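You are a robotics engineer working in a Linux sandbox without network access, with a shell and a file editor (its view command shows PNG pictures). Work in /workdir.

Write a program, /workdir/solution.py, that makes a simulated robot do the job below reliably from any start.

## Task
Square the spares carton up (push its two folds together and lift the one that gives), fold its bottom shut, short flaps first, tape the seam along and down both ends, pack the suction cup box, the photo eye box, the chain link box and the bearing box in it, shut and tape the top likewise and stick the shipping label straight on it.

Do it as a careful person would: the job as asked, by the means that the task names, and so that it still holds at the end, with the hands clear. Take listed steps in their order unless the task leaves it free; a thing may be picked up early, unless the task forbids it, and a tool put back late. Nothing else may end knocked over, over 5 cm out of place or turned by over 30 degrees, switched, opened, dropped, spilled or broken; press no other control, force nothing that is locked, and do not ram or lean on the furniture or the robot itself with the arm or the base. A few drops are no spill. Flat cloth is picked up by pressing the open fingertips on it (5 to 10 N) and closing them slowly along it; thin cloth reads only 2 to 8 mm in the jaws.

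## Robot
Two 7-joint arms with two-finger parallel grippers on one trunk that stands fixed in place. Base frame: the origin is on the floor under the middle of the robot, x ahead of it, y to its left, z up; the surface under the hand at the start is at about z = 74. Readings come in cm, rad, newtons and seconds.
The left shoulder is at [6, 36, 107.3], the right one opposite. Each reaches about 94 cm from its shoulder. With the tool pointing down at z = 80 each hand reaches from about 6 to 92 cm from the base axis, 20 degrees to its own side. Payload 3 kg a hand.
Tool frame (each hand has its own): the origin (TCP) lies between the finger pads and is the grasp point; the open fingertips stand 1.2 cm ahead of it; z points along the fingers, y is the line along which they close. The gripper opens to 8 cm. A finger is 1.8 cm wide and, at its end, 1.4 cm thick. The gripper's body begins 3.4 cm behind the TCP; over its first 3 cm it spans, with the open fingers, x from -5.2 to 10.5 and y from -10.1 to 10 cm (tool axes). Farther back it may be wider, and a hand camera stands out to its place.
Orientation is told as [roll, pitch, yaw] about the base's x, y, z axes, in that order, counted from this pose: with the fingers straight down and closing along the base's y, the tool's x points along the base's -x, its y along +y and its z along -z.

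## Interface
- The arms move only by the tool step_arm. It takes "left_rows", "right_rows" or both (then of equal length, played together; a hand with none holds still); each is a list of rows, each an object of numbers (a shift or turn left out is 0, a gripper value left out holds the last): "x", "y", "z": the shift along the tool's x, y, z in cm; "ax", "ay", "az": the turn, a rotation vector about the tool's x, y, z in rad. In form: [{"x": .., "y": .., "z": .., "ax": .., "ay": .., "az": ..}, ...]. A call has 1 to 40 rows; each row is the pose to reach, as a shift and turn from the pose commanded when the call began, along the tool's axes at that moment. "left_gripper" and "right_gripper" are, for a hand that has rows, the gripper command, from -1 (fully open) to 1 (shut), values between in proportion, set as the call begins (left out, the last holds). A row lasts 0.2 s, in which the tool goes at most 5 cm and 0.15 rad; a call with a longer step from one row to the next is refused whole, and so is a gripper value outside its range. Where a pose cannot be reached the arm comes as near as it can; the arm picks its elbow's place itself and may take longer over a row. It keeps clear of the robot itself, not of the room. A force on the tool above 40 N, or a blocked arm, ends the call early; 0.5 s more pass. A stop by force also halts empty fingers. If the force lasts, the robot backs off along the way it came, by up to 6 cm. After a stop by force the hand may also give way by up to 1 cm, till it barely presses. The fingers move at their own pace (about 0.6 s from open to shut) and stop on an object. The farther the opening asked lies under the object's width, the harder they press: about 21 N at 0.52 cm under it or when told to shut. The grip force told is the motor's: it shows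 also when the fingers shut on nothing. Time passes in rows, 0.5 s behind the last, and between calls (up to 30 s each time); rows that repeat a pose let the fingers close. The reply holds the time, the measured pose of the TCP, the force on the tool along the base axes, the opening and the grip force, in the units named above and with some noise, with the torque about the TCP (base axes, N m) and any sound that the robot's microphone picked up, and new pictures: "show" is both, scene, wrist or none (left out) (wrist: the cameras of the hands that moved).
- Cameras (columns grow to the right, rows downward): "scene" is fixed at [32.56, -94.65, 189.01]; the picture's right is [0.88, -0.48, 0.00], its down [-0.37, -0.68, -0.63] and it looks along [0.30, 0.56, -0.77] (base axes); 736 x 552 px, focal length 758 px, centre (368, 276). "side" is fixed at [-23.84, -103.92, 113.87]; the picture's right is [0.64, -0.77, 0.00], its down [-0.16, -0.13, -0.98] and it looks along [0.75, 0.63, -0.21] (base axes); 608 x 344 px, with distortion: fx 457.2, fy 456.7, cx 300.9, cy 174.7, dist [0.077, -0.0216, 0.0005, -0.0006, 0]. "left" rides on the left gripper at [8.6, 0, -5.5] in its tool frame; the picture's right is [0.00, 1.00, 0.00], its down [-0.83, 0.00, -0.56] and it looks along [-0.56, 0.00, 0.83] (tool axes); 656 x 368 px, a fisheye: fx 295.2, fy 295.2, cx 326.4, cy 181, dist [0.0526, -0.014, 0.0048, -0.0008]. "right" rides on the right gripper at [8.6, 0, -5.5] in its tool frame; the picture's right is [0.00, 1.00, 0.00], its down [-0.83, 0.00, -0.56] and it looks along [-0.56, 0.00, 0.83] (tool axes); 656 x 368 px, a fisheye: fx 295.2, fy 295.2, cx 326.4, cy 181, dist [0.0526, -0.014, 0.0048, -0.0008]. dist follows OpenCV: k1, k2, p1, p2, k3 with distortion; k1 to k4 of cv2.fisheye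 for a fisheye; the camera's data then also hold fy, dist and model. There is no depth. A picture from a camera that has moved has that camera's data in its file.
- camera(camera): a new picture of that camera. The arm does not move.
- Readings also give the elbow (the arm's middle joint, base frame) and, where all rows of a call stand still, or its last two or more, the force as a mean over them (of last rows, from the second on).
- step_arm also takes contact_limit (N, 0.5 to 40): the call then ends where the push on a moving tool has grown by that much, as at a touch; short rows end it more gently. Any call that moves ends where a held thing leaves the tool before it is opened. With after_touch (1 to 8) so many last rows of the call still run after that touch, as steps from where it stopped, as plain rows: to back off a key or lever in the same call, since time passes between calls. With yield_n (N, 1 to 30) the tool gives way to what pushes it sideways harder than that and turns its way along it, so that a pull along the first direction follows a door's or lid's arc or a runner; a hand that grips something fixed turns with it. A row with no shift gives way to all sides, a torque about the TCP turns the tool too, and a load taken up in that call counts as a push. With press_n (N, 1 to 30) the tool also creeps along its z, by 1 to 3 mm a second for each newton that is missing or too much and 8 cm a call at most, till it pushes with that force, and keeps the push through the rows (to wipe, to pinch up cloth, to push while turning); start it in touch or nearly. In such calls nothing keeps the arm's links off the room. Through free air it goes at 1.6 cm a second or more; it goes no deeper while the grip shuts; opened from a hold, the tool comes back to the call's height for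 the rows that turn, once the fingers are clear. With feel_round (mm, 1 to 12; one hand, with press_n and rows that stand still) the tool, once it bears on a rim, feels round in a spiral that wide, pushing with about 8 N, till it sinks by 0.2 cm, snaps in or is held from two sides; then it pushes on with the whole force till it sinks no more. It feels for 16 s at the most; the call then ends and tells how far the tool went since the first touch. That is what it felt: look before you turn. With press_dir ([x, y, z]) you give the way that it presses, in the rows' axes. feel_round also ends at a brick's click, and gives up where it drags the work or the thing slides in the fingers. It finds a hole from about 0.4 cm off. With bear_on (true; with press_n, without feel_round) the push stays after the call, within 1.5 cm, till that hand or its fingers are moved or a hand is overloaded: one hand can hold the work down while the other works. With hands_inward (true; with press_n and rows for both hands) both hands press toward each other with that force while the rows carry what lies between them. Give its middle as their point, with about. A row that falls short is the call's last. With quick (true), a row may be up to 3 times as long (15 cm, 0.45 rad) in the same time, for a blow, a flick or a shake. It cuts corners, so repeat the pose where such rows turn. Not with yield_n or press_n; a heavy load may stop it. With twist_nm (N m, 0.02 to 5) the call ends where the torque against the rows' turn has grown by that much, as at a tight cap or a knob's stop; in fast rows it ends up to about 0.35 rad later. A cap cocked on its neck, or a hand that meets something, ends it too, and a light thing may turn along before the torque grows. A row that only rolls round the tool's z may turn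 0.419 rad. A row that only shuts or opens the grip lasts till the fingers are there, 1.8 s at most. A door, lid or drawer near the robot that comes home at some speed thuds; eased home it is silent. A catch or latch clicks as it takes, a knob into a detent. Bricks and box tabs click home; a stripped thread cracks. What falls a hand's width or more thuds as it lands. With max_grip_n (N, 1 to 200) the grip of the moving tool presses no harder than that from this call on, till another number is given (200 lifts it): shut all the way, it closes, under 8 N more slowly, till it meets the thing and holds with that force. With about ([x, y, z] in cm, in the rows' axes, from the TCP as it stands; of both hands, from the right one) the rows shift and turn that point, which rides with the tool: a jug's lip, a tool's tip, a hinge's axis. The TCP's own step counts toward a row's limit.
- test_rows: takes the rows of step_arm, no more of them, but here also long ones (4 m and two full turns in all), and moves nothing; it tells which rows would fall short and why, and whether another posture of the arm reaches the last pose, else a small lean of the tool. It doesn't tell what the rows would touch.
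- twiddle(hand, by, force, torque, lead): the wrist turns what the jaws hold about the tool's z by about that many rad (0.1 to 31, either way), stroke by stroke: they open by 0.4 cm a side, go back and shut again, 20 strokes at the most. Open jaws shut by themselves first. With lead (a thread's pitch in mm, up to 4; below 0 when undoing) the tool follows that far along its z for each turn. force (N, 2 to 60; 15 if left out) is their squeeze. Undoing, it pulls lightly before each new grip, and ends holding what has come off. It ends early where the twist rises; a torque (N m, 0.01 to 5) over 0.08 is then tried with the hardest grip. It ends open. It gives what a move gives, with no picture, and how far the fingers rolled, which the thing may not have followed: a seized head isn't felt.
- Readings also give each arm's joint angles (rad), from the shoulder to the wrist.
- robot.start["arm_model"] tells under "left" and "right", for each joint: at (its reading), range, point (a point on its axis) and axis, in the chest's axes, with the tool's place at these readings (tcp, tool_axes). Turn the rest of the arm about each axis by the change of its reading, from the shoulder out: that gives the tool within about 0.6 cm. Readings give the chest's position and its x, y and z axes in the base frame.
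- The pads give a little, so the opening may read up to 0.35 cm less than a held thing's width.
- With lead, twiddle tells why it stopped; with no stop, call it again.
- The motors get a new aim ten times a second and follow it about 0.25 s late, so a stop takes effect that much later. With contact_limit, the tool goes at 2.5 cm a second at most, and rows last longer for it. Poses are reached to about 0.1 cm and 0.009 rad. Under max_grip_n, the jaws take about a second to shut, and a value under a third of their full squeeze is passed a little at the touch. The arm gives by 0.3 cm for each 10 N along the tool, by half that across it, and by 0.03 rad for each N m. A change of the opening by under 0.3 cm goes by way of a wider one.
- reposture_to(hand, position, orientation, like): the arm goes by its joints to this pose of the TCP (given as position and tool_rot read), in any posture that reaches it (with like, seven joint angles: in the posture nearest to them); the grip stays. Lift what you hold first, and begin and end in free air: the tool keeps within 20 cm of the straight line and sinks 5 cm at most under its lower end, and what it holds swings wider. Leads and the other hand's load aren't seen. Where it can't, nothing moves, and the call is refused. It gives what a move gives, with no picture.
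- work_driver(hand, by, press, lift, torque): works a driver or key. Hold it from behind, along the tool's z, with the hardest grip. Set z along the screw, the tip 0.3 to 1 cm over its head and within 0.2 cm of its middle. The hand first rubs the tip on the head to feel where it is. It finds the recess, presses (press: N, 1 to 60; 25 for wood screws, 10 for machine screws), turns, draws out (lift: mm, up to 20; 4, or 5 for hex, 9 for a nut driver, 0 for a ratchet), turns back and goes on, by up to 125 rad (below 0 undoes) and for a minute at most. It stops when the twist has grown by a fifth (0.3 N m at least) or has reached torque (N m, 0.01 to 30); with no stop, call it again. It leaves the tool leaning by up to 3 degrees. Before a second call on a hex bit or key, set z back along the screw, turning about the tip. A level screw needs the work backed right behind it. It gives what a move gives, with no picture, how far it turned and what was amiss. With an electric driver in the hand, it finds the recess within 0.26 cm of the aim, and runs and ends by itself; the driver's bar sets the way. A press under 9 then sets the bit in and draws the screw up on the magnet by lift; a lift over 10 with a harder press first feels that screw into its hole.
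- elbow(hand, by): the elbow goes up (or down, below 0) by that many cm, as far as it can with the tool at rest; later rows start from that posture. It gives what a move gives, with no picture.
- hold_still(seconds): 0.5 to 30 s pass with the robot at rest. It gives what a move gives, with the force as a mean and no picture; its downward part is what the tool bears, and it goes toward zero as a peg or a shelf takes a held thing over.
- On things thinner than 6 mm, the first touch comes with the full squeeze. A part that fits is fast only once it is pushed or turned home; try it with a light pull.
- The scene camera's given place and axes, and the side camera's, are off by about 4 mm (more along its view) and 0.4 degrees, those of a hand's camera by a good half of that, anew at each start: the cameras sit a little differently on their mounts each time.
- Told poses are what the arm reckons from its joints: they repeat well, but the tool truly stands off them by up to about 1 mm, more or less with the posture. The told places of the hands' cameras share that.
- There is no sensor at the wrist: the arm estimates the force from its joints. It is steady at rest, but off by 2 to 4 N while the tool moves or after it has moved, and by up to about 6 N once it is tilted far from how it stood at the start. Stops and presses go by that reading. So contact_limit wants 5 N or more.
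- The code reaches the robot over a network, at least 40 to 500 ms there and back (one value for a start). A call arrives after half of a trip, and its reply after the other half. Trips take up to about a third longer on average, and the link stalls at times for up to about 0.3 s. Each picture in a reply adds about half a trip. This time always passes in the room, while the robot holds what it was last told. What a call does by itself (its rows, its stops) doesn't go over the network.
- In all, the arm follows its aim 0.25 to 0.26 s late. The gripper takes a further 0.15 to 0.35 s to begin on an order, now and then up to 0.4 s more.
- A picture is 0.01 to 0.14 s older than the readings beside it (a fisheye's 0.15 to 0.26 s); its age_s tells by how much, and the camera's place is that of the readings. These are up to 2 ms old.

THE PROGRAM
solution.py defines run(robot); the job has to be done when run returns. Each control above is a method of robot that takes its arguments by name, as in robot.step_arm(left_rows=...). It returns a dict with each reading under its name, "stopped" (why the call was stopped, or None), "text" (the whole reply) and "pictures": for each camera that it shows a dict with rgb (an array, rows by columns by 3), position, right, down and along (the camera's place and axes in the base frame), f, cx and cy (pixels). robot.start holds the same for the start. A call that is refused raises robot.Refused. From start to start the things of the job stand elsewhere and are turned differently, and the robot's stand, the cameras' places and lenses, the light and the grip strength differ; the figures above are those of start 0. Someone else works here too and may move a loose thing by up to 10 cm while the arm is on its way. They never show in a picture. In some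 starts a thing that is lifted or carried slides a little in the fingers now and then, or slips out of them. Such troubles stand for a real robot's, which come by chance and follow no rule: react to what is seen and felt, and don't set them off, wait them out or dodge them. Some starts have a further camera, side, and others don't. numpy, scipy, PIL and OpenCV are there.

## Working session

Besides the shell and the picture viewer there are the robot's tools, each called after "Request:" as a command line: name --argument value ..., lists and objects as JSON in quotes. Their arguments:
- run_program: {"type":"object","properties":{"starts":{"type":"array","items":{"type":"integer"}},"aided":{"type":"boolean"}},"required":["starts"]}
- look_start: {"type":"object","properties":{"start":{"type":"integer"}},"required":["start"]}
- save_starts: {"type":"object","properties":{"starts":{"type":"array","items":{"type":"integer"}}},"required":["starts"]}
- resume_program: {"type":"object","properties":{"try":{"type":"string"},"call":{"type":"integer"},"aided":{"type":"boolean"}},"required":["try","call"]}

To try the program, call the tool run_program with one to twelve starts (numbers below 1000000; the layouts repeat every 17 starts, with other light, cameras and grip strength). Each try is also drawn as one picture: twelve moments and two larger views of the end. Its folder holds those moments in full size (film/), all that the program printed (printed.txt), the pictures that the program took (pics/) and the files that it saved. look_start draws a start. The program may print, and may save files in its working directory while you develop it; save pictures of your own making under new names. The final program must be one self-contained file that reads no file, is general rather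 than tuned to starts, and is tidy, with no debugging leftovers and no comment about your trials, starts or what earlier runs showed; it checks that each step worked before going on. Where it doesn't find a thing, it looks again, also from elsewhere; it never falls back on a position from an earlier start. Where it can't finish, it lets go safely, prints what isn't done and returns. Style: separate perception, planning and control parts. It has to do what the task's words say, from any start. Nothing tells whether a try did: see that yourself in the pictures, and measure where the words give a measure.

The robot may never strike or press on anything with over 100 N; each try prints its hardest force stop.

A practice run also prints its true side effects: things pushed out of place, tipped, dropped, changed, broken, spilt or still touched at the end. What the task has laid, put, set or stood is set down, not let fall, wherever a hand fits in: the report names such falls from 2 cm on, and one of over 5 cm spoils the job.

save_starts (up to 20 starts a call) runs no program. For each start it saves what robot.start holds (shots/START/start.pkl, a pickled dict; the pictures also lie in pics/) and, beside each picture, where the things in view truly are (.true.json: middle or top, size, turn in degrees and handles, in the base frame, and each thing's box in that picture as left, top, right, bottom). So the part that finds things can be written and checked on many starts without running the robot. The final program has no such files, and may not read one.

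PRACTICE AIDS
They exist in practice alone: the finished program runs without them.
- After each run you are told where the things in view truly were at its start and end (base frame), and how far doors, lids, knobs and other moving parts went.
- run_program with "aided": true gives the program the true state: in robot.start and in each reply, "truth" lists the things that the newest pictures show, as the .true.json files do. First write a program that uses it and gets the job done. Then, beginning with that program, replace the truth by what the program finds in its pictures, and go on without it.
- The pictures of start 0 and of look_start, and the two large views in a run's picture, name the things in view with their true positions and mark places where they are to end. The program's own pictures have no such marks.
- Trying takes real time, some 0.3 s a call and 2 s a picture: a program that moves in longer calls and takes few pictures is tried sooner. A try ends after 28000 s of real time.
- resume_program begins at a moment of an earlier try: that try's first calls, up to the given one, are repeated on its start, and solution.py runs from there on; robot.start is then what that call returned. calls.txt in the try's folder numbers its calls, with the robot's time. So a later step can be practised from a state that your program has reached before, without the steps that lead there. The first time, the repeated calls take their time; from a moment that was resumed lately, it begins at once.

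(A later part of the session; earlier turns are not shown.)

Request:
run_program --starts '[36,41,42,43,44,45,46,47,48,49]' --aided true

```text
start 36: the program ran to its end; ended at 586 s after 281 calls; force stops 0; side effects: none; picture: runs/054_start36/film.png
truly, at the start (base frame, cm): spares carton middle [73.5, -22.5, 74.2], turned -78.0 degrees; suction cup box middle [62.0, -3.5, 75.8], turned -5.0 degrees; spares carton inside top [69.1, -23.4, 81.8], turned -78.0 degrees; photo eye box middle [69.1, 6.0, 75.5], turned -162.0 degrees; chain link box middle [78.8, -4.2, 75.3], turned -15.0 degrees; bearing box middle [83.1, 5.0, 75.7], turned -12.0 degrees; shipping label middle [90.8, -9.4, 81.5], turned -88.0 degrees; spares carton back bottom flap middle [67.9, -39.0, 75.1], turned to 0.0 degrees (shut 90.0, open 0.0); spares carton right bottom flap middle [69.0, -42.4, 74.4], turned to -0.0 degrees (shut 90.0, open 0.0); spares carton front bottom flap middle [64.8, -24.4, 74.2], turned to 0.0 degrees (shut 90.0, open 0.0); spares carton left bottom flap middle [64.5, -20.8, 74.8], turned to 0.0 degrees (shut 90.0, open 0.0); spares carton back wall middle [76.6, -37.2, 75.1], turned to 178.0 degrees (shut 90.0, open 0.0); spares carton right wall middle [77.3, -40.6, 74.4], turned to 2.0 degrees (shut 90.0, open 0.0); spares carton left wall middle [72.8, -19.1, 74.8], turned to 2.0 degrees (shut 90.0, open 0.0); spares carton back top flap middle [85.3, -35.3, 75.1], turned to 0.0 degrees (shut 90.0, open 0.0); spares carton right top flap middle [85.6, -38.9, 74.4], turned to -0.0 degrees (shut 90.0, open 0.0)
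truly, at the end (base frame, cm): spares carton middle [59.4, -19.8, 86.6], turned -60.0 degrees; suction cup box middle [63.9, 31.0, 75.8], turned 0.0 degrees; spares carton inside top [66.1, -16.0, 91.1], turned -60.0 degrees; photo eye box middle [83.6, 31.0, 75.5], turned -179.0 degrees; chain link box middle [78.9, 23.5, 75.3], turned 1.0 degrees; bearing box middle [73.1, 31.0, 75.7], turned 0.0 degrees; shipping label middle [90.8, -9.4, 81.5], turned -88.0 degrees; spares carton front bottom flap middle [61.9, -18.3, 94.2], turned to 50.0 degrees (shut 90.0, open 0.0); spares carton left bottom flap middle [62.4, -9.6, 91.5], turned to 87.0 degrees (shut 90.0, open 0.0); spares carton back bottom flap middle [70.2, -13.6, 94.1], turned to 50.4 degrees (shut 90.0, open 0.0); spares carton left wall middle [60.5, -6.3, 86.6], turned to 89.9 degrees (shut 90.0, open 0.0); red tape gun middle [77.3, -66.0, 76.9], turned 15.0 degrees; spares carton right bottom flap middle [69.7, -22.3, 91.5], turned to 87.0 degrees (shut 90.0, open 0.0); spares carton back wall middle [72.7, -12.1, 86.6], turned to 90.1 degrees (shut 90.0, open 0.0); spares carton left top flap middle [60.4, -6.2, 78.2], turned to -1.0 degrees (shut 90.0, open 0.0); spares carton right wall middle [71.7, -25.6, 86.6], turned to 89.9 degrees (shut 90.0, open 0.0)
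truly, parts that move: spares carton back bottom flap turns from 90 (shut) to 0 (open) degrees: 0 at the start, -9.7 to 90 on the way, 50.4 at the end; spares carton right bottom flap turns from 90 (shut) to 0 (open) degrees: -0 at the start, -4.7 to 123.5 on the way, 87 at the end; spares carton front bottom flap turns from 90 (shut) to 0 (open) degrees: 0 at the start, -1.5 to 89.4 on the way, 50 at the end; spares carton left bottom flap turns from 90 (shut) to 0 (open) degrees: 0 at the start, -5.3 to 120.2 on the way, 87 at the end; spares carton back wall turns from 90 (shut) to 0 (open) degrees: 178 at the start, 45 to 178 on the way, 90.1 at the end; spares carton right wall turns from 90 (shut) to 0 (open) degrees: 2 at the start, 2 to 135 on the way, 89.9 at the end; spares carton left wall turns from 90 (shut) to 0 (open) degrees: 2 at the start, 2 to 135 on the way, 89.9 at the end; spares carton back top flap turns from 90 (shut) to 0 (open) degrees: 0 at the start, -0.2 to 1.2 on the way, 1.2 at the end
  [393] find_carton C(64.8,-13.9,58) k89 f-2,1,-9,-0 e0.1/0/8 OFF C(64.9,-13.9,58) k89 f0,-1,-0,-1 10s
Traceback (most recent call last):
  File "solution.py", line 2692, in run
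    if 'experiment' in globals(): return experiment(job)
                                         ~~~~~~~~~~^^^^^
  File "solution.py", line 2731, in experiment
    DROP[0]=k; job.take_gun()
               ~~~~~~~~~~~~^^
  File "solution.py", line 2389, in take_gun
    routine = to_get_gun(world)
  File "solution.py", line 2720, in to_get_gun
    g=w.gun; s=f'[{ROBOT.clock:.0f}] GUN {g.to_base(Gun.ROLL)[:2].round()} h{g.pose.heading:.0f} a{np.argmax([R[2]@g.pose.R[2] for _,R in Gun.WAYS_TO_REST])}'
                                          ^^^^^^^^^
AttributeError: 'Gun' object has no attribute 'to_base'

clock 586 calls 281 pics 43 real 1107 cpu 145

start 41: the program ran to its end; ended at 602 s after 302 calls; force stops 0; side effects: none; picture: runs/054_start41/film.png
truly, at the start (base frame, cm): spares carton middle [72.5, -34.5, 74.2], turned -90.0 degrees; suction cup box middle [75.5, -6.7, 75.8], turned -112.0 degrees; spares carton inside top [68.0, -34.5, 81.8], turned -90.0 degrees; photo eye box middle [80.5, 4.3, 75.5], turned -114.0 degrees; chain link box middle [73.2, -16.8, 75.3], turned -27.0 degrees; bearing box middle [88.1, -19.8, 75.7], turned 85.0 degrees; shipping label middle [86.5, -9.0, 81.5], turned -90.0 degrees; spares carton back bottom flap middle [63.6, -49.5, 75.1], turned to 0.0 degrees (shut 90.0, open 0.0); spares carton right bottom flap middle [64.0, -53.0, 74.4], turned to -0.0 degrees (shut 90.0, open 0.0); spares carton front bottom flap middle [63.6, -34.5, 74.2], turned to 0.0 degrees (shut 90.0, open 0.0); spares carton left bottom flap middle [64.0, -31.0, 74.8], turned to 0.0 degrees (shut 90.0, open 0.0); spares carton back wall middle [72.5, -49.5, 75.1], turned to 178.0 degrees (shut 90.0, open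 0.0); spares carton right wall middle [72.5, -53.0, 74.4], turned to 2.0 degrees (shut 90.0, open 0.0); spares carton left wall middle [72.5, -31.0, 74.8], turned to 2.0 degrees (shut 90.0, open 0.0)
truly, at the end (base frame, cm): spares carton middle [66.5, -10.4, 86.6], turned -87.0 degrees; suction cup box middle [68.6, 23.6, 75.8], turned -180.0 degrees; spares carton inside top [74.2, -10.0, 91.1], turned -87.0 degrees; photo eye box middle [75.5, 4.4, 75.5], turned -114.0 degrees; chain link box middle [79.1, 23.6, 75.3], turned 0.0 degrees; bearing box middle [59.5, 23.5, 75.7], turned 90.0 degrees; shipping label middle [86.5, -9.0, 81.5], turned -90.0 degrees; spares carton front bottom flap middle [66.5, -10.4, 95.5], turned to 0.1 degrees (shut 90.0, open 0.0); spares carton left bottom flap middle [69.9, -5.9, 95.1], turned to 0.0 degrees (shut 90.0, open 0.0); spares carton right bottom flap middle [70.4, -28.1, 95.1], turned to -1.4 degrees (shut 90.0, open 0.0); spares carton back bottom flap middle [73.9, -23.6, 95.5], turned to -0.4 degrees (shut 90.0, open 0.0); spares carton left wall middle [69.9, -5.9, 86.6], turned to 25.4 degrees (shut 90.0, open 0.0); spares carton right wall middle [70.5, -28.1, 86.6], turned to 25.4 degrees (shut 90.0, open 0.0); spares carton back wall middle [73.9, -23.6, 86.6], turned to 154.6 degrees (shut 90.0, open 0.0); spares carton left top flap middle [70.0, -5.9, 78.2], turned to -1.4 degrees (shut 90.0, open 0.0); spares carton front top flap middle [66.6, -10.4, 77.8], turned to 1.1 degrees (shut 90.0, open 0.0)
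truly, parts that move: spares carton back bottom flap turns from 90 (shut) to 0 (open) degrees: 0 at the start, -9.5 to 0 on the way, -0.4 at the end; spares carton right bottom flap turns from 90 (shut) to 0 (open) degrees: -0 at the start, -4.3 to -0 on the way, -1.4 at the end; spares carton front bottom flap turns from 90 (shut) to 0 (open) degrees: 0 at the start, 0 to 0.1 on the way, 0.1 at the end; spares carton left bottom flap turns from 90 (shut) to 0 (open) degrees: 0 at the start, 0 to 0 on the way, 0 at the end; spares carton back wall turns from 90 (shut) to 0 (open) degrees: 178 at the start, 95 to 178 on the way, 154.6 at the end; spares carton right wall turns from 90 (shut) to 0 (open) degrees: 2 at the start, 2 to 85 on the way, 25.4 at the end; spares carton left wall turns from 90 (shut) to 0 (open) degrees: 2 at the start, 2 to 85.1 on the way, 25.4 at the end; spares carton right top flap turns from 90 (shut) to 0 (open) degrees: -0 at the start, -0 to 1 on the way, 1 at the end
  [452] TROUBLE s2 the arms find no way to the work < work:2250 close_in:2136 go_to_start:2125  [ 56.  -8. 117.] [ 65. -33. 117.]
  [474] TROUBLE s2 the arms find no way to the work < work:2250 close_in:2136 go_to_start:2125  [ 63.  -4. 117.] [ 64. -30. 117.]
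  [490] TROUBLE s2 the arms find no way to the work < work:2250 close_in:2136 go_to_start:2125  [ 64.  -4. 117.] [ 65. -30. 117.]
  [508] TROUBLE s2 the arms find no way to the work < work:2250 close_in:2136 go_to_start:2125  [ 64.  -4. 117.] [ 65. -30. 117.]
  [527] TROUBLE s2 the arms find no way to the work < work:2250 close_in:2136 go_to_start:2125  [ 64.  -4. 117.] [ 65. -30. 117.]
  [548] TROUBLE s2 the arms find no way to the work < work:2250 close_in:2136 go_to_start:2125  [ 64.  -4. 117.] [ 65. -30. 117.]
  [567] TROUBLE s2 the arms find no way to the work < work:2250 close_in:2136 go_to_start:2125  [ 64.  -4. 117.] [ 65. -30. 117.]
  [585] TROUBLE s2 the carton does not come out as it should < experiment:2728 <lambda>:2089 work:2255  [ 64.  -4. 117.] [ 65. -30. 117.]
FAILED clock 602 calls 302 pics 45 real 1065 cpu 169

start 42: the program ran to its end; ended at 625 s after 286 calls; force stops 0; side effects: none; picture: runs/054_start42/film.png
truly, at the start (base frame, cm): spares carton middle [72.5, -29.5, 74.2], turned -90.0 degrees; suction cup box middle [63.6, -14.7, 75.8], turned 179.0 degrees; spares carton inside top [68.0, -29.5, 81.8], turned -90.0 degrees; photo eye box middle [59.1, 1.8, 75.5], turned -64.0 degrees; chain link box middle [73.4, -11.4, 75.3], turned 48.0 degrees; bearing box middle [74.5, -2.9, 75.7], turned -14.0 degrees; shipping label middle [86.5, -4.0, 81.5], turned -90.0 degrees; spares carton back bottom flap middle [63.6, -44.5, 75.1], turned to 0.0 degrees (shut 90.0, open 0.0); spares carton right bottom flap middle [64.0, -48.0, 74.4], turned to -0.0 degrees (shut 90.0, open 0.0); spares carton front bottom flap middle [63.6, -29.5, 74.2], turned to 0.0 degrees (shut 90.0, open 0.0); spares carton left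 bottom flap middle [64.0, -26.0, 74.8], turned to 0.0 degrees (shut 90.0, open 0.0); spares carton back wall middle [72.5, -44.5, 75.1], turned to 178.0 degrees (shut 90.0, open 0.0); label feeder middle [89.1, -4.0, 77.7], turned -90.0 degrees; spares carton right wall middle [72.5, -48.0, 74.4], turned to 2.0 degrees (shut 90.0, open 0.0)
truly, at the end (base frame, cm): spares carton middle [59.4, -19.8, 86.6], turned -60.0 degrees; suction cup box middle [79.1, 20.5, 75.8], turned 180.0 degrees; spares carton inside top [66.0, -16.0, 91.1], turned -60.0 degrees; photo eye box middle [83.6, 28.0, 75.5], turned 0.0 degrees; chain link box middle [62.5, 28.0, 75.3], turned 0.0 degrees; bearing box middle [73.0, 28.0, 75.7], turned 0.0 degrees; shipping label middle [86.5, -4.0, 81.5], turned -90.0 degrees; spares carton front bottom flap middle [61.9, -18.3, 94.1], turned to 50.4 degrees (shut 90.0, open 0.0); spares carton left bottom flap middle [62.3, -9.6, 91.5], turned to 87.0 degrees (shut 90.0, open 0.0); spares carton back bottom flap middle [70.1, -13.6, 94.1], turned to 50.5 degrees (shut 90.0, open 0.0); spares carton left wall middle [60.4, -6.3, 86.6], turned to 89.9 degrees (shut 90.0, open 0.0); red tape gun middle [75.4, -70.6, 76.9], turned 10.0 degrees; spares carton right bottom flap middle [69.7, -22.3, 91.5], turned to 87.0 degrees (shut 90.0, open 0.0); spares carton back wall middle [72.6, -12.1, 86.6], turned to 90.1 degrees (shut 90.0, open 0.0); spares carton left top flap middle [60.3, -6.2, 78.2], turned to -1.2 degrees (shut 90.0, open 0.0); spares carton right wall middle [71.6, -25.6, 86.6], turned to 89.9 degrees (shut 90.0, open 0.0)
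truly, parts that move: spares carton back bottom flap turns from 90 (shut) to 0 (open) degrees: 0 at the start, -9.5 to 90.1 on the way, 50.5 at the end; spares carton right bottom flap turns from 90 (shut) to 0 (open) degrees: -0 at the start, -5.3 to 123.4 on the way, 87 at the end; spares carton front bottom flap turns from 90 (shut) to 0 (open) degrees: 0 at the start, -1.2 to 90 on the way, 50.4 at the end; spares carton left bottom flap turns from 90 (shut) to 0 (open) degrees: 0 at the start, -4.7 to 122.7 on the way, 87 at the end; spares carton back wall turns from 90 (shut) to 0 (open) degrees: 178 at the start, 45 to 178 on the way, 90.1 at the end; spares carton right wall turns from 90 (shut) to 0 (open) degrees: 2 at the start, 2 to 135 on the way, 89.9 at the end; spares carton right top flap turns from 90 (shut) to 0 (open) degrees: -0 at the start, -0 to 0.9 on the way, 0.8 at the end; spares carton back top flap turns from 90 (shut) to 0 (open) degrees: 0 at the start, -0.2 to 1.4 on the way, 1.3 at the end
Traceback (most recent call last):
  File "solution.py", line 2692, in run
    if 'experiment' in globals(): return experiment(job)
                                         ~~~~~~~~~~^^^^^
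  File "solution.py", line 2731, in experiment
    DROP[0]=k; job.take_gun()
               ~~~~~~~~~~~~^^
  File "solution.py", line 2389, in take_gun
    routine = to_get_gun(world)
  File "solution.py", line 2720, in to_get_gun
    g=w.gun; s=f'[{ROBOT.clock:.0f}] GUN {g.to_base(Gun.ROLL)[:2].round()} h{g.pose.heading:.0f} a{np.argmax([R[2]@g.pose.R[2] for _,R in Gun.WAYS_TO_REST])}'
                                          ^^^^^^^^^
AttributeError: 'Gun' object has no attribute 'to_base'

clock 624 calls 286 pics 43 real 1085 cpu 157

start 43: the program ran to its end; ended at 496 s after 244 calls; force stops 0; side effects: none; picture: runs/054_start43/film.png
truly, at the start (base frame, cm): spares carton middle [67.6, -17.3, 74.2], turned -64.0 degrees; suction cup box middle [68.4, 23.1, 75.8], turned 84.0 degrees; spares carton inside top [63.6, -19.3, 81.8], turned -64.0 degrees; photo eye box middle [61.5, 21.6, 75.5], turned 85.0 degrees; chain link box middle [71.0, 8.3, 75.3], turned 150.0 degrees; bearing box middle [77.5, 23.3, 75.7], turned 38.0 degrees; shipping label middle [89.0, 14.4, 81.5], turned -87.0 degrees; spares carton left bottom flap middle [58.4, -17.9, 74.8], turned to 0.0 degrees (shut 90.0, open 0.0); spares carton front bottom flap middle [59.6, -21.2, 74.2], turned to 0.0 degrees (shut 90.0, open 0.0); spares carton left wall middle [66.1, -14.1, 74.8], turned to 2.0 degrees (shut 90.0, open 0.0); spares carton back bottom flap middle [66.2, -34.7, 75.1], turned to 0.0 degrees (shut 90.0, open 0.0); spares carton back wall middle [74.2, -30.8, 75.1], turned to 178.0 degrees (shut 90.0, open 0.0); spares carton right bottom flap middle [68.1, -37.6, 74.4], turned to -0.0 degrees (shut 90.0, open 0.0); spares carton left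 top flap middle [73.7, -10.4, 74.8], turned to 0.0 degrees (shut 90.0, open 0.0); spares carton front top flap middle [75.6, -13.4, 74.2], turned to 0.0 degrees (shut 90.0, open 0.0); spares carton right wall middle [75.8, -33.9, 74.4], turned to 2.0 degrees (shut 90.0, open 0.0)
truly, at the end (base frame, cm): spares carton middle [59.4, -19.8, 86.6], turned -60.0 degrees; suction cup box middle [68.4, 23.1, 75.8], turned 84.0 degrees; spares carton inside top [66.1, -16.0, 91.1], turned -60.0 degrees; photo eye box middle [61.5, 21.6, 75.5], turned 85.0 degrees; chain link box middle [61.1, 31.0, 75.3], turned -180.0 degrees; bearing box middle [79.0, 30.9, 75.7], turned 0.0 degrees; shipping label middle [89.0, 14.4, 81.5], turned -87.0 degrees; spares carton front bottom flap middle [62.0, -18.3, 94.2], turned to 49.8 degrees (shut 90.0, open 0.0); spares carton left bottom flap middle [62.4, -9.6, 91.5], turned to 87.0 degrees (shut 90.0, open 0.0); spares carton back bottom flap middle [70.2, -13.6, 94.2], turned to 50.3 degrees (shut 90.0, open 0.0); spares carton left wall middle [60.5, -6.3, 86.6], turned to 89.9 degrees (shut 90.0, open 0.0); red tape gun middle [85.7, -52.7, 76.9], turned -12.0 degrees; spares carton right bottom flap middle [69.8, -22.3, 91.5], turned to 86.9 degrees (shut 90.0, open 0.0); spares carton back wall middle [72.7, -12.1, 86.6], turned to 90.1 degrees (shut 90.0, open 0.0); spares carton right wall middle [71.7, -25.6, 86.6], turned to 89.9 degrees (shut 90.0, open 0.0); spares carton left top flap middle [60.5, -6.2, 78.2], turned to -1.0 degrees (shut 90.0, open 0.0)
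truly, parts that move: spares carton left bottom flap turns from 90 (shut) to 0 (open) degrees: 0 at the start, -5.8 to 120.6 on the way, 87 at the end; spares carton front bottom flap turns from 90 (shut) to 0 (open) degrees: 0 at the start, -1.4 to 89.4 on the way, 49.8 at the end; spares carton left wall turns from 90 (shut) to 0 (open) degrees: 2 at the start, 2 to 135 on the way, 89.9 at the end; spares carton back bottom flap turns from 90 (shut) to 0 (open) degrees: 0 at the start, -10 to 90 on the way, 50.3 at the end; spares carton back wall turns from 90 (shut) to 0 (open) degrees: 178 at the start, 45 to 178 on the way, 90.1 at the end; spares carton right bottom flap turns from 90 (shut) to 0 (open) degrees: -0 at the start, -3.9 to 121.7 on the way, 86.9 at the end; spares carton left top flap turns from 90 (shut) to 0 (open) degrees: 0 at the start, -1 to 0 on the way, -1 at the end; spares carton front top flap turns from 90 (shut) to 0 (open) degrees: 0 at the start, 0 to 2.1 on the way, 1.2 at the end
Traceback (most recent call last):
  File "solution.py", line 2692, in run
    if 'experiment' in globals(): return experiment(job)
                                         ~~~~~~~~~~^^^^^
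  File "solution.py", line 2731, in experiment
    DROP[0]=k; job.take_gun()
               ~~~~~~~~~~~~^^
  File "solution.py", line 2389, in take_gun
    routine = to_get_gun(world)
  File "solution.py", line 2720, in to_get_gun
    g=w.gun; s=f'[{ROBOT.clock:.0f}] GUN {g.to_base(Gun.ROLL)[:2].round()} h{g.pose.heading:.0f} a{np.argmax([R[2]@g.pose.R[2] for _,R in Gun.WAYS_TO_REST])}'
                                          ^^^^^^^^^
AttributeError: 'Gun' object has no attribute 'to_base'

clock 496 calls 244 pics 39 real 965 cpu 140

start 44: the program ran to its end; ended at 600 s after 304 calls; force stops 0; side effects: none; picture: runs/054_start44/film.png
truly, at the start (base frame, cm): spares carton middle [69.0, -26.5, 74.2], turned -84.0 degrees; suction cup box middle [70.6, -3.1, 75.8], turned -108.0 degrees; spares carton inside top [64.6, -27.0, 81.8], turned -84.0 degrees; photo eye box middle [73.4, 20.1, 75.5], turned -110.0 degrees; chain link box middle [91.0, -12.3, 75.3], turned 51.0 degrees; bearing box middle [58.4, -9.2, 75.7], turned -30.0 degrees; shipping label middle [89.5, 3.2, 81.5], turned -117.0 degrees; spares carton left bottom flap middle [60.2, -23.9, 74.8], turned to 0.0 degrees (shut 90.0, open 0.0); spares carton front bottom flap middle [60.2, -27.4, 74.2], turned to 0.0 degrees (shut 90.0, open 0.0); spares carton back bottom flap middle [61.8, -42.3, 75.1], turned to 0.0 degrees (shut 90.0, open 0.0); spares carton left wall middle [68.7, -23.0, 74.8], turned to 2.0 degrees (shut 90.0, open 0.0); spares carton right bottom flap middle [62.5, -45.8, 74.4], turned to -0.0 degrees (shut 90.0, open 0.0); spares carton back wall middle [70.6, -41.4, 75.1], turned to 178.0 degrees (shut 90.0, open 0.0); spares carton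 right wall middle [71.0, -44.9, 74.4], turned to 2.0 degrees (shut 90.0, open 0.0); spares carton left top flap middle [77.1, -22.1, 74.8], turned to 0.0 degrees (shut 90.0, open 0.0); spares carton front top flap middle [77.9, -25.5, 74.2], turned to 0.0 degrees (shut 90.0, open 0.0)
truly, at the end (base frame, cm): spares carton middle [59.4, -19.8, 86.6], turned -60.0 degrees; suction cup box middle [79.0, 31.2, 75.8], turned -90.0 degrees; spares carton inside top [66.0, -16.0, 91.1], turned -60.0 degrees; photo eye box middle [73.4, 20.1, 75.5], turned -110.0 degrees; chain link box middle [60.8, 31.0, 75.3], turned 0.0 degrees; bearing box middle [71.5, 31.3, 75.7], turned 0.0 degrees; shipping label middle [89.5, 3.2, 81.5], turned -117.0 degrees; spares carton front bottom flap middle [61.9, -18.4, 94.2], turned to 49.5 degrees (shut 90.0, open 0.0); spares carton left bottom flap middle [62.3, -9.6, 91.5], turned to 86.9 degrees (shut 90.0, open 0.0); spares carton back bottom flap middle [70.2, -13.6, 94.2], turned to 50.0 degrees (shut 90.0, open 0.0); spares carton left wall middle [60.4, -6.3, 86.6], turned to 89.9 degrees (shut 90.0, open 0.0); red tape gun middle [78.6, -64.9, 76.9], turned 8.0 degrees; spares carton right bottom flap middle [69.7, -22.3, 91.5], turned to 87.0 degrees (shut 90.0, open 0.0); spares carton back wall middle [72.7, -12.1, 86.6], turned to 90.1 degrees (shut 90.0, open 0.0); spares carton left top flap middle [60.4, -6.2, 78.2], turned to -1.2 degrees (shut 90.0, open 0.0); spares carton right wall middle [71.7, -25.6, 86.6], turned to 89.9 degrees (shut 90.0, open 0.0)
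truly, parts that move: spares carton left bottom flap turns from 90 (shut) to 0 (open) degrees: 0 at the start, -4.6 to 122.7 on the way, 86.9 at the end; spares carton front bottom flap turns from 90 (shut) to 0 (open) degrees: 0 at the start, -1.4 to 88.8 on the way, 49.5 at the end; spares carton back bottom flap turns from 90 (shut) to 0 (open) degrees: 0 at the start, -9.8 to 90.3 on the way, 50 at the end; spares carton left wall turns from 90 (shut) to 0 (open) degrees: 2 at the start, 2 to 135 on the way, 89.9 at the end; spares carton right bottom flap turns from 90 (shut) to 0 (open) degrees: -0 at the start, -5.4 to 124.4 on the way, 87 at the end; spares carton back wall turns from 90 (shut) to 0 (open) degrees: 178 at the start, 45 to 178 on the way, 90.1 at the end; spares carton right wall turns from 90 (shut) to 0 (open) degrees: 2 at the start, 2 to 135 on the way, 89.9 at the end; spares carton left top flap turns from 90 (shut) to 0 (open) degrees: 0 at the start, -1.4 to 0 on the way, -1.2 at the end
Traceback (most recent call last):
  File "solution.py", line 2692, in run
    if 'experiment' in globals(): return experiment(job)
                                         ~~~~~~~~~~^^^^^
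  File "solution.py", line 2731, in experiment
    DROP[0]=k; job.take_gun()
               ~~~~~~~~~~~~^^
  File "solution.py", line 2389, in take_gun
    routine = to_get_gun(world)
  File "solution.py", line 2720, in to_get_gun
    g=w.gun; s=f'[{ROBOT.clock:.0f}] GUN {g.to_base(Gun.ROLL)[:2].round()} h{g.pose.heading:.0f} a{np.argmax([R[2]@g.pose.R[2] for _,R in Gun.WAYS_TO_REST])}'
                                          ^^^^^^^^^
AttributeError: 'Gun' object has no attribute 'to_base'

clock 600 calls 304 pics 45 real 1107 cpu 170

start 45: the program ran to its end; ended at 582 s after 303 calls; force stops 0; side effects: none; picture: runs/054_start45/film.png
truly, at the start (base frame, cm): spares carton middle [65.8, -13.3, 74.2], turned -81.0 degrees; suction cup box middle [63.2, 10.0, 75.8], turned 8.0 degrees; spares carton inside top [61.4, -14.0, 81.8], turned -81.0 degrees; photo eye box middle [76.2, 8.7, 75.5], turned 68.0 degrees; chain link box middle [61.4, 20.9, 75.3], turned 42.0 degrees; bearing box middle [90.1, -10.8, 75.7], turned 54.0 degrees; shipping label middle [88.7, 12.9, 81.5], turned -115.0 degrees; spares carton back wall middle [68.1, -28.1, 75.1], turned to 178.0 degrees (shut 90.0, open 0.0); spares carton back bottom flap middle [59.4, -29.5, 75.1], turned to 0.0 degrees (shut 90.0, open 0.0); spares carton right bottom flap middle [60.3, -32.9, 74.4], turned to -0.0 degrees (shut 90.0, open 0.0); spares carton right wall middle [68.7, -31.5, 74.4], turned to 2.0 degrees (shut 90.0, open 0.0); spares carton front bottom flap middle [57.0, -14.6, 74.2], turned to 0.0 degrees (shut 90.0, open 0.0); spares carton back top flap middle [76.9, -26.7, 75.1], turned to 0.0 degrees (shut 90.0, open 0.0); spares carton left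 bottom flap middle [56.9, -11.1, 74.8], turned to 0.0 degrees (shut 90.0, open 0.0); spares carton left wall middle [65.2, -9.8, 74.8], turned to 2.0 degrees (shut 90.0, open 0.0); spares carton right top flap middle [77.1, -30.2, 74.4], turned to -0.0 degrees (shut 90.0, open 0.0)
truly, at the end (base frame, cm): spares carton middle [59.3, -19.8, 86.6], turned -60.0 degrees; suction cup box middle [81.9, 31.0, 75.8], turned 0.0 degrees; spares carton inside top [66.0, -16.0, 91.1], turned -60.0 degrees; photo eye box middle [72.8, 31.2, 75.5], turned 90.0 degrees; chain link box middle [61.4, 20.9, 75.3], turned 42.0 degrees; bearing box middle [65.3, 31.0, 75.7], turned 90.0 degrees; shipping label middle [88.7, 12.9, 81.5], turned -115.0 degrees; spares carton front bottom flap middle [61.9, -18.3, 94.2], turned to 50.3 degrees (shut 90.0, open 0.0); spares carton left bottom flap middle [62.3, -9.6, 91.5], turned to 87.0 degrees (shut 90.0, open 0.0); spares carton back bottom flap middle [70.1, -13.6, 94.1], turned to 50.4 degrees (shut 90.0, open 0.0); spares carton left wall middle [60.4, -6.3, 86.6], turned to 89.9 degrees (shut 90.0, open 0.0); red tape gun middle [86.3, -56.2, 76.9], turned 4.0 degrees; spares carton right bottom flap middle [69.7, -22.3, 91.5], turned to 87.0 degrees (shut 90.0, open 0.0); spares carton back wall middle [72.7, -12.1, 86.6], turned to 90.1 degrees (shut 90.0, open 0.0); spares carton right wall middle [71.6, -25.6, 86.6], turned to 89.9 degrees (shut 90.0, open 0.0); spares carton left top flap middle [60.4, -6.2, 78.2], turned to -1.1 degrees (shut 90.0, open 0.0)
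truly, parts that move: spares carton back wall turns from 90 (shut) to 0 (open) degrees: 178 at the start, 45 to 178 on the way, 90.1 at the end; spares carton back bottom flap turns from 90 (shut) to 0 (open) degrees: 0 at the start, -9.7 to 90 on the way, 50.4 at the end; spares carton right bottom flap turns from 90 (shut) to 0 (open) degrees: -0 at the start, -5.5 to 123.9 on the way, 87 at the end; spares carton right wall turns from 90 (shut) to 0 (open) degrees: 2 at the start, 2 to 135 on the way, 89.9 at the end; spares carton front bottom flap turns from 90 (shut) to 0 (open) degrees: 0 at the start, -1.5 to 89.9 on the way, 50.3 at the end; spares carton back top flap turns from 90 (shut) to 0 (open) degrees: 0 at the start, -0.2 to 1.6 on the way, 1.2 at the end; spares carton left bottom flap turns from 90 (shut) to 0 (open) degrees: 0 at the start, -4.5 to 122.2 on the way, 87 at the end; spares carton left wall turns from 90 (shut) to 0 (open) degrees: 2 at the start, 2 to 135 on the way, 89.9 at the end
Traceback (most recent call last):
  File "solution.py", line 2692, in run
    if 'experiment' in globals(): return experiment(job)
                                         ~~~~~~~~~~^^^^^
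  File "solution.py", line 2731, in experiment
    DROP[0]=k; job.take_gun()
               ~~~~~~~~~~~~^^
  File "solution.py", line 2389, in take_gun
    routine = to_get_gun(world)
  File "solution.py", line 2720, in to_get_gun
    g=w.gun; s=f'[{ROBOT.clock:.0f}] GUN {g.to_base(Gun.ROLL)[:2].round()} h{g.pose.heading:.0f} a{np.argmax([R[2]@g.pose.R[2] for _,R in Gun.WAYS_TO_REST])}'
                                          ^^^^^^^^^
AttributeError: 'Gun' object has no attribute 'to_base'

clock 582 calls 303 pics 45 real 1078 cpu 149

start 46: the program ran to its end; ended at 553 s after 282 calls; force stops 0; side effects: none; picture: runs/054_start46/film.png
truly, at the start (base frame, cm): spares carton middle [69.3, -21.0, 74.2], turned -80.0 degrees; suction cup box middle [65.7, -3.1, 75.8], turned -90.0 degrees; spares carton inside top [64.9, -21.7, 81.8], turned -80.0 degrees; photo eye box middle [78.6, 3.0, 75.5], turned -105.0 degrees; chain link box middle [69.3, 21.4, 75.3], turned 32.0 degrees; bearing box middle [69.9, 12.5, 75.7], turned -33.0 degrees; shipping label middle [88.7, 11.7, 81.5], turned -107.0 degrees; spares carton back bottom flap middle [63.1, -37.2, 75.1], turned to 0.0 degrees (shut 90.0, open 0.0); spares carton right bottom flap middle [64.0, -40.6, 74.4], turned to -0.0 degrees (shut 90.0, open 0.0); spares carton front bottom flap middle [60.6, -22.5, 74.2], turned to 0.0 degrees (shut 90.0, open 0.0); spares carton back wall middle [71.8, -35.8, 75.1], turned to 178.0 degrees (shut 90.0, open 0.0); spares carton left bottom flap middle [60.4, -18.9, 74.8], turned to 0.0 degrees (shut 90.0, open 0.0); spares carton right wall middle [72.4, -39.3, 74.4], turned to 2.0 degrees (shut 90.0, open 0.0); spares carton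 left wall middle [68.8, -17.5, 74.8], turned to 2.0 degrees (shut 90.0, open 0.0); spares carton back top flap middle [80.6, -34.3, 75.1], turned to 0.0 degrees (shut 90.0, open 0.0); spares carton right top flap middle [80.8, -37.8, 74.4], turned to -0.0 degrees (shut 90.0, open 0.0)
truly, at the end (base frame, cm): spares carton middle [59.4, -19.8, 86.6], turned -60.0 degrees; suction cup box middle [67.5, 30.9, 75.8], turned -90.0 degrees; spares carton inside top [66.0, -15.9, 91.1], turned -60.0 degrees; photo eye box middle [82.5, 31.0, 75.5], turned -180.0 degrees; chain link box middle [69.3, 21.4, 75.3], turned 32.0 degrees; bearing box middle [69.9, 12.5, 75.7], turned -33.0 degrees; shipping label middle [88.7, 11.7, 81.5], turned -107.0 degrees; spares carton front bottom flap middle [61.9, -18.3, 94.2], turned to 50.0 degrees (shut 90.0, open 0.0); spares carton left bottom flap middle [62.4, -9.5, 91.5], turned to 87.0 degrees (shut 90.0, open 0.0); spares carton back bottom flap middle [70.2, -13.5, 94.2], turned to 50.3 degrees (shut 90.0, open 0.0); spares carton left wall middle [60.4, -6.2, 86.6], turned to 89.9 degrees (shut 90.0, open 0.0); red tape gun middle [86.3, -57.2, 76.9], turned 34.0 degrees; spares carton right bottom flap middle [69.7, -22.3, 91.5], turned to 87.0 degrees (shut 90.0, open 0.0); spares carton back wall middle [72.7, -12.1, 86.6], turned to 90.1 degrees (shut 90.0, open 0.0); spares carton left top flap middle [60.4, -6.2, 78.2], turned to -1.3 degrees (shut 90.0, open 0.0); spares carton right wall middle [71.7, -25.6, 86.6], turned to 89.9 degrees (shut 90.0, open 0.0)
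truly, parts that move: spares carton back bottom flap turns from 90 (shut) to 0 (open) degrees: 0 at the start, -9.4 to 90 on the way, 50.3 at the end; spares carton right bottom flap turns from 90 (shut) to 0 (open) degrees: -0 at the start, -4.7 to 123.4 on the way, 87 at the end; spares carton front bottom flap turns from 90 (shut) to 0 (open) degrees: 0 at the start, -1.3 to 89.2 on the way, 50 at the end; spares carton back wall turns from 90 (shut) to 0 (open) degrees: 178 at the start, 45 to 178 on the way, 90.1 at the end; spares carton left bottom flap turns from 90 (shut) to 0 (open) degrees: 0 at the start, -5.2 to 121.1 on the way, 87 at the end; spares carton right wall turns from 90 (shut) to 0 (open) degrees: 2 at the start, 2 to 135 on the way, 89.9 at the end; spares carton left wall turns from 90 (shut) to 0 (open) degrees: 2 at the start, 2 to 135 on the way, 89.9 at the end; spares carton back top flap turns from 90 (shut) to 0 (open) degrees: 0 at the start, -0.3 to 1.5 on the way, 1.2 at the end
  [103] find_box ph None 
Traceback (most recent call last):
  File "solution.py", line 2692, in run
    if 'experiment' in globals(): return experiment(job)
                                         ~~~~~~~~~~^^^^^
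  File "solution.py", line 2731, in experiment
    DROP[0]=k; job.take_gun()
               ~~~~~~~~~~~~^^
  File "solution.py", line 2389, in take_gun
    routine = to_get_gun(world)
  File "solution.py", line 2720, in to_get_gun
    g=w.gun; s=f'[{ROBOT.clock:.0f}] GUN {g.to_base(Gun.ROLL)[:2].round()} h{g.pose.heading:.0f} a{np.argmax([R[2]@g.pose.R[2] for _,R in Gun.WAYS_TO_REST])}'
                                          ^^^^^^^^^
AttributeError: 'Gun' object has no attribute 'to_base'

clock 552 calls 282 pics 45 real 1046 cpu 153

start 47: the program ran to its end; ended at 568 s after 267 calls; force stops 0; side effects: none; picture: runs/054_start47/film.png
truly, at the start (base frame, cm): spares carton middle [75.5, -31.9, 74.2], turned -86.0 degrees; suction cup box middle [75.0, -8.4, 75.8], turned 171.0 degrees; spares carton inside top [71.0, -32.2, 81.8], turned -86.0 degrees; photo eye box middle [72.3, 12.6, 75.5], turned -175.0 degrees; chain link box middle [65.0, 3.4, 75.3], turned 175.0 degrees; bearing box middle [65.3, -7.4, 75.7], turned 134.0 degrees; shipping label middle [87.2, 1.8, 81.5], turned -77.0 degrees; spares carton front bottom flap middle [66.6, -32.5, 74.2], turned to 0.0 degrees (shut 90.0, open 0.0); spares carton left bottom flap middle [66.8, -29.0, 74.8], turned to 0.0 degrees (shut 90.0, open 0.0); label feeder middle [89.8, 2.4, 77.7], turned -77.0 degrees; spares carton back bottom flap middle [67.6, -47.5, 75.1], turned to 0.0 degrees (shut 90.0, open 0.0); spares carton right bottom flap middle [68.2, -50.9, 74.4], turned to -0.0 degrees (shut 90.0, open 0.0); spares carton left wall middle [75.2, -28.4, 74.8], turned to 2.0 degrees (shut 90.0, open 0.0)
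truly, at the end (base frame, cm): spares carton middle [59.4, -19.8, 86.6], turned -60.0 degrees; suction cup box middle [61.1, 28.0, 75.8], turned 180.0 degrees; spares carton inside top [66.0, -15.9, 91.1], turned -60.0 degrees; photo eye box middle [72.3, 12.6, 75.5], turned -175.0 degrees; chain link box middle [79.0, 28.0, 75.3], turned -180.0 degrees; bearing box middle [70.0, 28.0, 75.7], turned 90.0 degrees; shipping label middle [87.2, 1.8, 81.5], turned -77.0 degrees; spares carton front bottom flap middle [61.9, -18.3, 94.1], turned to 50.5 degrees (shut 90.0, open 0.0); spares carton left bottom flap middle [62.3, -9.5, 91.5], turned to 87.0 degrees (shut 90.0, open 0.0); spares carton back bottom flap middle [70.1, -13.6, 94.1], turned to 50.6 degrees (shut 90.0, open 0.0); spares carton left wall middle [60.4, -6.2, 86.6], turned to 89.9 degrees (shut 90.0, open 0.0); red tape gun middle [79.6, -64.8, 76.9], turned 10.0 degrees; spares carton right bottom flap middle [69.7, -22.3, 91.5], turned to 87.0 degrees (shut 90.0, open 0.0); spares carton back wall middle [72.7, -12.1, 86.6], turned to 90.1 degrees (shut 90.0, open 0.0); spares carton right wall middle [71.6, -25.6, 86.6], turned to 89.9 degrees (shut 90.0, open 0.0); spares carton left top flap middle [60.4, -6.2, 78.2], turned to -1.3 degrees (shut 90.0, open 0.0)
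truly, parts that move: spares carton front bottom flap turns from 90 (shut) to 0 (open) degrees: 0 at the start, -1.3 to 90 on the way, 50.5 at the end; spares carton left bottom flap turns from 90 (shut) to 0 (open) degrees: 0 at the start, -5.2 to 123.2 on the way, 87 at the end; spares carton back bottom flap turns from 90 (shut) to 0 (open) degrees: 0 at the start, -9.5 to 90 on the way, 50.6 at the end; spares carton right bottom flap turns from 90 (shut) to 0 (open) degrees: -0 at the start, -4.7 to 121.9 on the way, 87 at the end; spares carton left wall turns from 90 (shut) to 0 (open) degrees: 2 at the start, 2 to 135 on the way, 89.9 at the end; spares carton back wall turns from 90 (shut) to 0 (open) degrees: 178 at the start, 45 to 178 on the way, 90.1 at the end; spares carton right wall turns from 90 (shut) to 0 (open) degrees: 2 at the start, 2 to 135 on the way, 89.9 at the end; spares carton back top flap turns from 90 (shut) to 0 (open) degrees: 0 at the start, -0.2 to 1.2 on the way, 1 at the end
Traceback (most recent call last):
  File "solution.py", line 2692, in run
    if 'experiment' in globals(): return experiment(job)
                                         ~~~~~~~~~~^^^^^
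  File "solution.py", line 2731, in experiment
    DROP[0]=k; job.take_gun()
               ~~~~~~~~~~~~^^
  File "solution.py", line 2389, in take_gun
    routine = to_get_gun(world)
  File "solution.py", line 2720, in to_get_gun
    g=w.gun; s=f'[{ROBOT.clock:.0f}] GUN {g.to_base(Gun.ROLL)[:2].round()} h{g.pose.heading:.0f} a{np.argmax([R[2]@g.pose.R[2] for _,R in Gun.WAYS_TO_REST])}'
                                          ^^^^^^^^^
AttributeError: 'Gun' object has no attribute 'to_base'

clock 567 calls 267 pics 41 real 1047 cpu 141

start 48: the program ran to its end; ended at 668 s after 287 calls; force stops 0; side effects: none; picture: runs/054_start48/film.png
truly, at the start (base frame, cm): spares carton middle [69.1, -33.9, 74.2], turned -76.0 degrees; suction cup box middle [72.3, 6.8, 75.8], turned 14.0 degrees; spares carton inside top [64.8, -35.0, 81.8], turned -76.0 degrees; photo eye box middle [66.6, -3.7, 75.5], turned -66.0 degrees; chain link box middle [65.8, 14.9, 75.3], turned 3.0 degrees; bearing box middle [68.0, -14.0, 75.7], turned -126.0 degrees; shipping label middle [77.9, -5.8, 81.5], turned -94.0 degrees; spares carton left bottom flap middle [60.0, -32.6, 74.8], turned to 0.0 degrees (shut 90.0, open 0.0); spares carton front bottom flap middle [60.5, -36.1, 74.2], turned to 0.0 degrees (shut 90.0, open 0.0); spares carton back bottom flap middle [64.2, -50.6, 75.1], turned to 0.0 degrees (shut 90.0, open 0.0); label feeder middle [80.5, -6.0, 77.7], turned -94.0 degrees; spares carton left wall middle [68.2, -30.5, 74.8], turned to 2.0 degrees (shut 90.0, open 0.0); spares carton right bottom flap middle [65.5, -53.9, 74.4], turned to -0.0 degrees (shut 90.0, open 0.0); spares carton back wall middle [72.8, -48.4, 75.1],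 turned to 178.0 degrees (shut 90.0, open 0.0); spares carton left top flap middle [76.4, -28.4, 74.8], turned to 0.0 degrees (shut 90.0, open 0.0)
truly, at the end (base frame, cm): spares carton middle [58.4, -19.8, 86.6], turned -60.0 degrees; suction cup box middle [80.9, 29.4, 75.8], turned 0.0 degrees; spares carton inside top [65.0, -16.0, 91.1], turned -60.0 degrees; photo eye box middle [69.0, 29.4, 75.5], turned -1.0 degrees; chain link box middle [65.8, 14.9, 75.3], turned 3.0 degrees; bearing box middle [76.3, 9.5, 75.7], turned 179.0 degrees; shipping label middle [77.9, -5.8, 81.5], turned -94.0 degrees; spares carton front bottom flap middle [60.9, -18.3, 94.2], turned to 50.1 degrees (shut 90.0, open 0.0); spares carton left bottom flap middle [61.3, -9.6, 91.5], turned to 87.0 degrees (shut 90.0, open 0.0); spares carton back bottom flap middle [69.1, -13.6, 94.1], turned to 50.7 degrees (shut 90.0, open 0.0); spares carton left wall middle [59.4, -6.3, 86.6], turned to 89.9 degrees (shut 90.0, open 0.0); red tape gun middle [83.8, -64.1, 76.9], turned 7.0 degrees; spares carton right bottom flap middle [68.7, -22.3, 91.5], turned to 87.0 degrees (shut 90.0, open 0.0); spares carton back wall middle [71.7, -12.1, 86.6], turned to 90.1 degrees (shut 90.0, open 0.0); spares carton left top flap middle [59.4, -6.2, 78.2], turned to -1.0 degrees (shut 90.0, open 0.0); spares carton right wall middle [70.7, -25.6, 86.6], turned to 89.9 degrees (shut 90.0, open 0.0)
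truly, parts that move: spares carton left bottom flap turns from 90 (shut) to 0 (open) degrees: 0 at the start, -4.4 to 123.4 on the way, 87 at the end; spares carton front bottom flap turns from 90 (shut) to 0 (open) degrees: 0 at the start, -1.2 to 89.5 on the way, 50.1 at the end; spares carton back bottom flap turns from 90 (shut) to 0 (open) degrees: 0 at the start, -10.1 to 90.5 on the way, 50.7 at the end; spares carton left wall turns from 90 (shut) to 0 (open) degrees: 2 at the start, 2 to 135 on the way, 89.9 at the end; spares carton right bottom flap turns from 90 (shut) to 0 (open) degrees: -0 at the start, -5.2 to 123 on the way, 87 at the end; spares carton back wall turns from 90 (shut) to 0 (open) degrees: 178 at the start, 45 to 178 on the way, 90.1 at the end; spares carton left top flap turns from 90 (shut) to 0 (open) degrees: 0 at the start, -1.1 to 3.5 on the way, -1 at the end; spares carton right wall turns from 90 (shut) to 0 (open) degrees: 2 at the start, 2 to 135 on the way, 89.9 at the end
  [48] find_world None  33s
Traceback (most recent call last):
  File "solution.py", line 2692, in run
    if 'experiment' in globals(): return experiment(job)
                                         ~~~~~~~~~~^^^^^
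  File "solution.py", line 2731, in experiment
    DROP[0]=k; job.take_gun()
               ~~~~~~~~~~~~^^
  File "solution.py", line 2389, in take_gun
    routine = to_get_gun(world)
  File "solution.py", line 2720, in to_get_gun
    g=w.gun; s=f'[{ROBOT.clock:.0f}] GUN {g.to_base(Gun.ROLL)[:2].round()} h{g.pose.heading:.0f} a{np.argmax([R[2]@g.pose.R[2] for _,R in Gun.WAYS_TO_REST])}'
                                          ^^^^^^^^^
AttributeError: 'Gun' object has no attribute 'to_base'

clock 668 calls 287 pics 45 real 1255 cpu 188

start 49: the program ran to its end; ended at 683 s after 344 calls; force stops 0; side effects: none; picture: runs/054_start49/film.png
truly, at the start (base frame, cm): spares carton middle [72.5, -34.5, 74.2], turned -90.0 degrees; suction cup box middle [61.5, -14.0, 75.8], turned -87.0 degrees; spares carton inside top [68.0, -34.5, 81.8], turned -90.0 degrees; photo eye box middle [77.0, -3.1, 75.5], turned 131.0 degrees; chain link box middle [90.2, -25.6, 75.3], turned -20.0 degrees; bearing box middle [76.6, -16.6, 75.7], turned 97.0 degrees; shipping label middle [86.5, -9.0, 81.5], turned -90.0 degrees; spares carton front bottom flap middle [63.6, -34.5, 74.2], turned to 0.0 degrees (shut 90.0, open 0.0); spares carton left bottom flap middle [64.0, -31.0, 74.8], turned to 0.0 degrees (shut 90.0, open 0.0); spares carton back bottom flap middle [63.6, -49.5, 75.1], turned to 0.0 degrees (shut 90.0, open 0.0); spares carton right bottom flap middle [64.0, -53.0, 74.4], turned to -0.0 degrees (shut 90.0, open 0.0)
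truly, at the end (base frame, cm): spares carton middle [59.4, -19.8, 86.6], turned -60.0 degrees; suction cup box middle [70.3, 23.5, 75.8], turned 0.0 degrees; spares carton inside top [66.0, -15.9, 91.1], turned -60.0 degrees; photo eye box middle [81.7, 23.5, 75.5], turned -180.0 degrees; chain link box middle [59.7, 23.5, 75.3], turned 0.0 degrees; bearing box middle [77.4, 9.5, 75.7], turned 90.0 degrees; shipping label middle [86.5, -9.0, 81.5], turned -90.0 degrees; spares carton front bottom flap middle [61.9, -18.3, 94.1], turned to 50.5 degrees (shut 90.0, open 0.0); spares carton left bottom flap middle [62.3, -9.5, 91.5], turned to 87.0 degrees (shut 90.0, open 0.0); spares carton back bottom flap middle [70.1, -13.6, 94.1], turned to 50.5 degrees (shut 90.0, open 0.0); spares carton left wall middle [60.4, -6.2, 86.6], turned to 89.9 degrees (shut 90.0, open 0.0); red tape gun middle [75.4, -75.6, 76.9], turned 10.0 degrees; spares carton right bottom flap middle [69.7, -22.3, 91.5], turned to 87.0 degrees (shut 90.0, open 0.0); spares carton back wall middle [72.7, -12.1, 86.6], turned to 90.1 degrees (shut 90.0, open 0.0); spares carton right wall middle [71.6, -25.6, 86.6], turned to 89.9 degrees (shut 90.0, open 0.0); spares carton left top flap middle [60.4, -6.2, 78.2], turned to -0.9 degrees (shut 90.0, open 0.0)
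truly, parts that move: spares carton front bottom flap turns from 90 (shut) to 0 (open) degrees: 0 at the start, -1.5 to 90 on the way, 50.5 at the end; spares carton left bottom flap turns from 90 (shut) to 0 (open) degrees: 0 at the start, -3.9 to 122.4 on the way, 87 at the end; spares carton back bottom flap turns from 90 (shut) to 0 (open) degrees: 0 at the start, -10.2 to 90.5 on the way, 50.5 at the end; spares carton right bottom flap turns from 90 (shut) to 0 (open) degrees: -0 at the start, -5.3 to 123.5 on the way, 87 at the end; spares carton back wall turns from 90 (shut) to 0 (open) degrees: 178 at the start, 45 to 178 on the way, 90.1 at the end; spares carton right wall turns from 90 (shut) to 0 (open) degrees: 2 at the start, 2 to 135 on the way, 89.9 at the end; spares carton right top flap turns from 90 (shut) to 0 (open) degrees: -0 at the start, -0 to 0.9 on the way, 0.8 at the end; spares carton back top flap turns from 90 (shut) to 0 (open) degrees: 0 at the start, 0 to 1.4 on the way, 1.4 at the end
  [132] TROUBLE s1 the left hand does not hold what it should < shift:2300 take:2289 taking_box:1421 [ 61. -14.  77.] [ 54. -56. 110.]
Traceback (most recent call last):
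  File "solution.py", line 2692, in run
    if 'experiment' in globals(): return experiment(job)
                                         ~~~~~~~~~~^^^^^
  File "solution.py", line 2731, in experiment
    DROP[0]=k; job.take_gun()
               ~~~~~~~~~~~~^^
  File "solution.py", line 2389, in take_gun
    routine = to_get_gun(world)
  File "solution.py", line 2720, in to_get_gun
    g=w.gun; s=f'[{ROBOT.clock:.0f}] GUN {g.to_base(Gun.ROLL)[:2].round()} h{g.pose.heading:.0f} a{np.argmax([R[2]@g.pose.R[2] for _,R in Gun.WAYS_TO_REST])}'
                                          ^^^^^^^^^
AttributeError: 'Gun' object has no attribute 'to_base'

clock 683 calls 344 pics 49 real 1295 cpu 173
```

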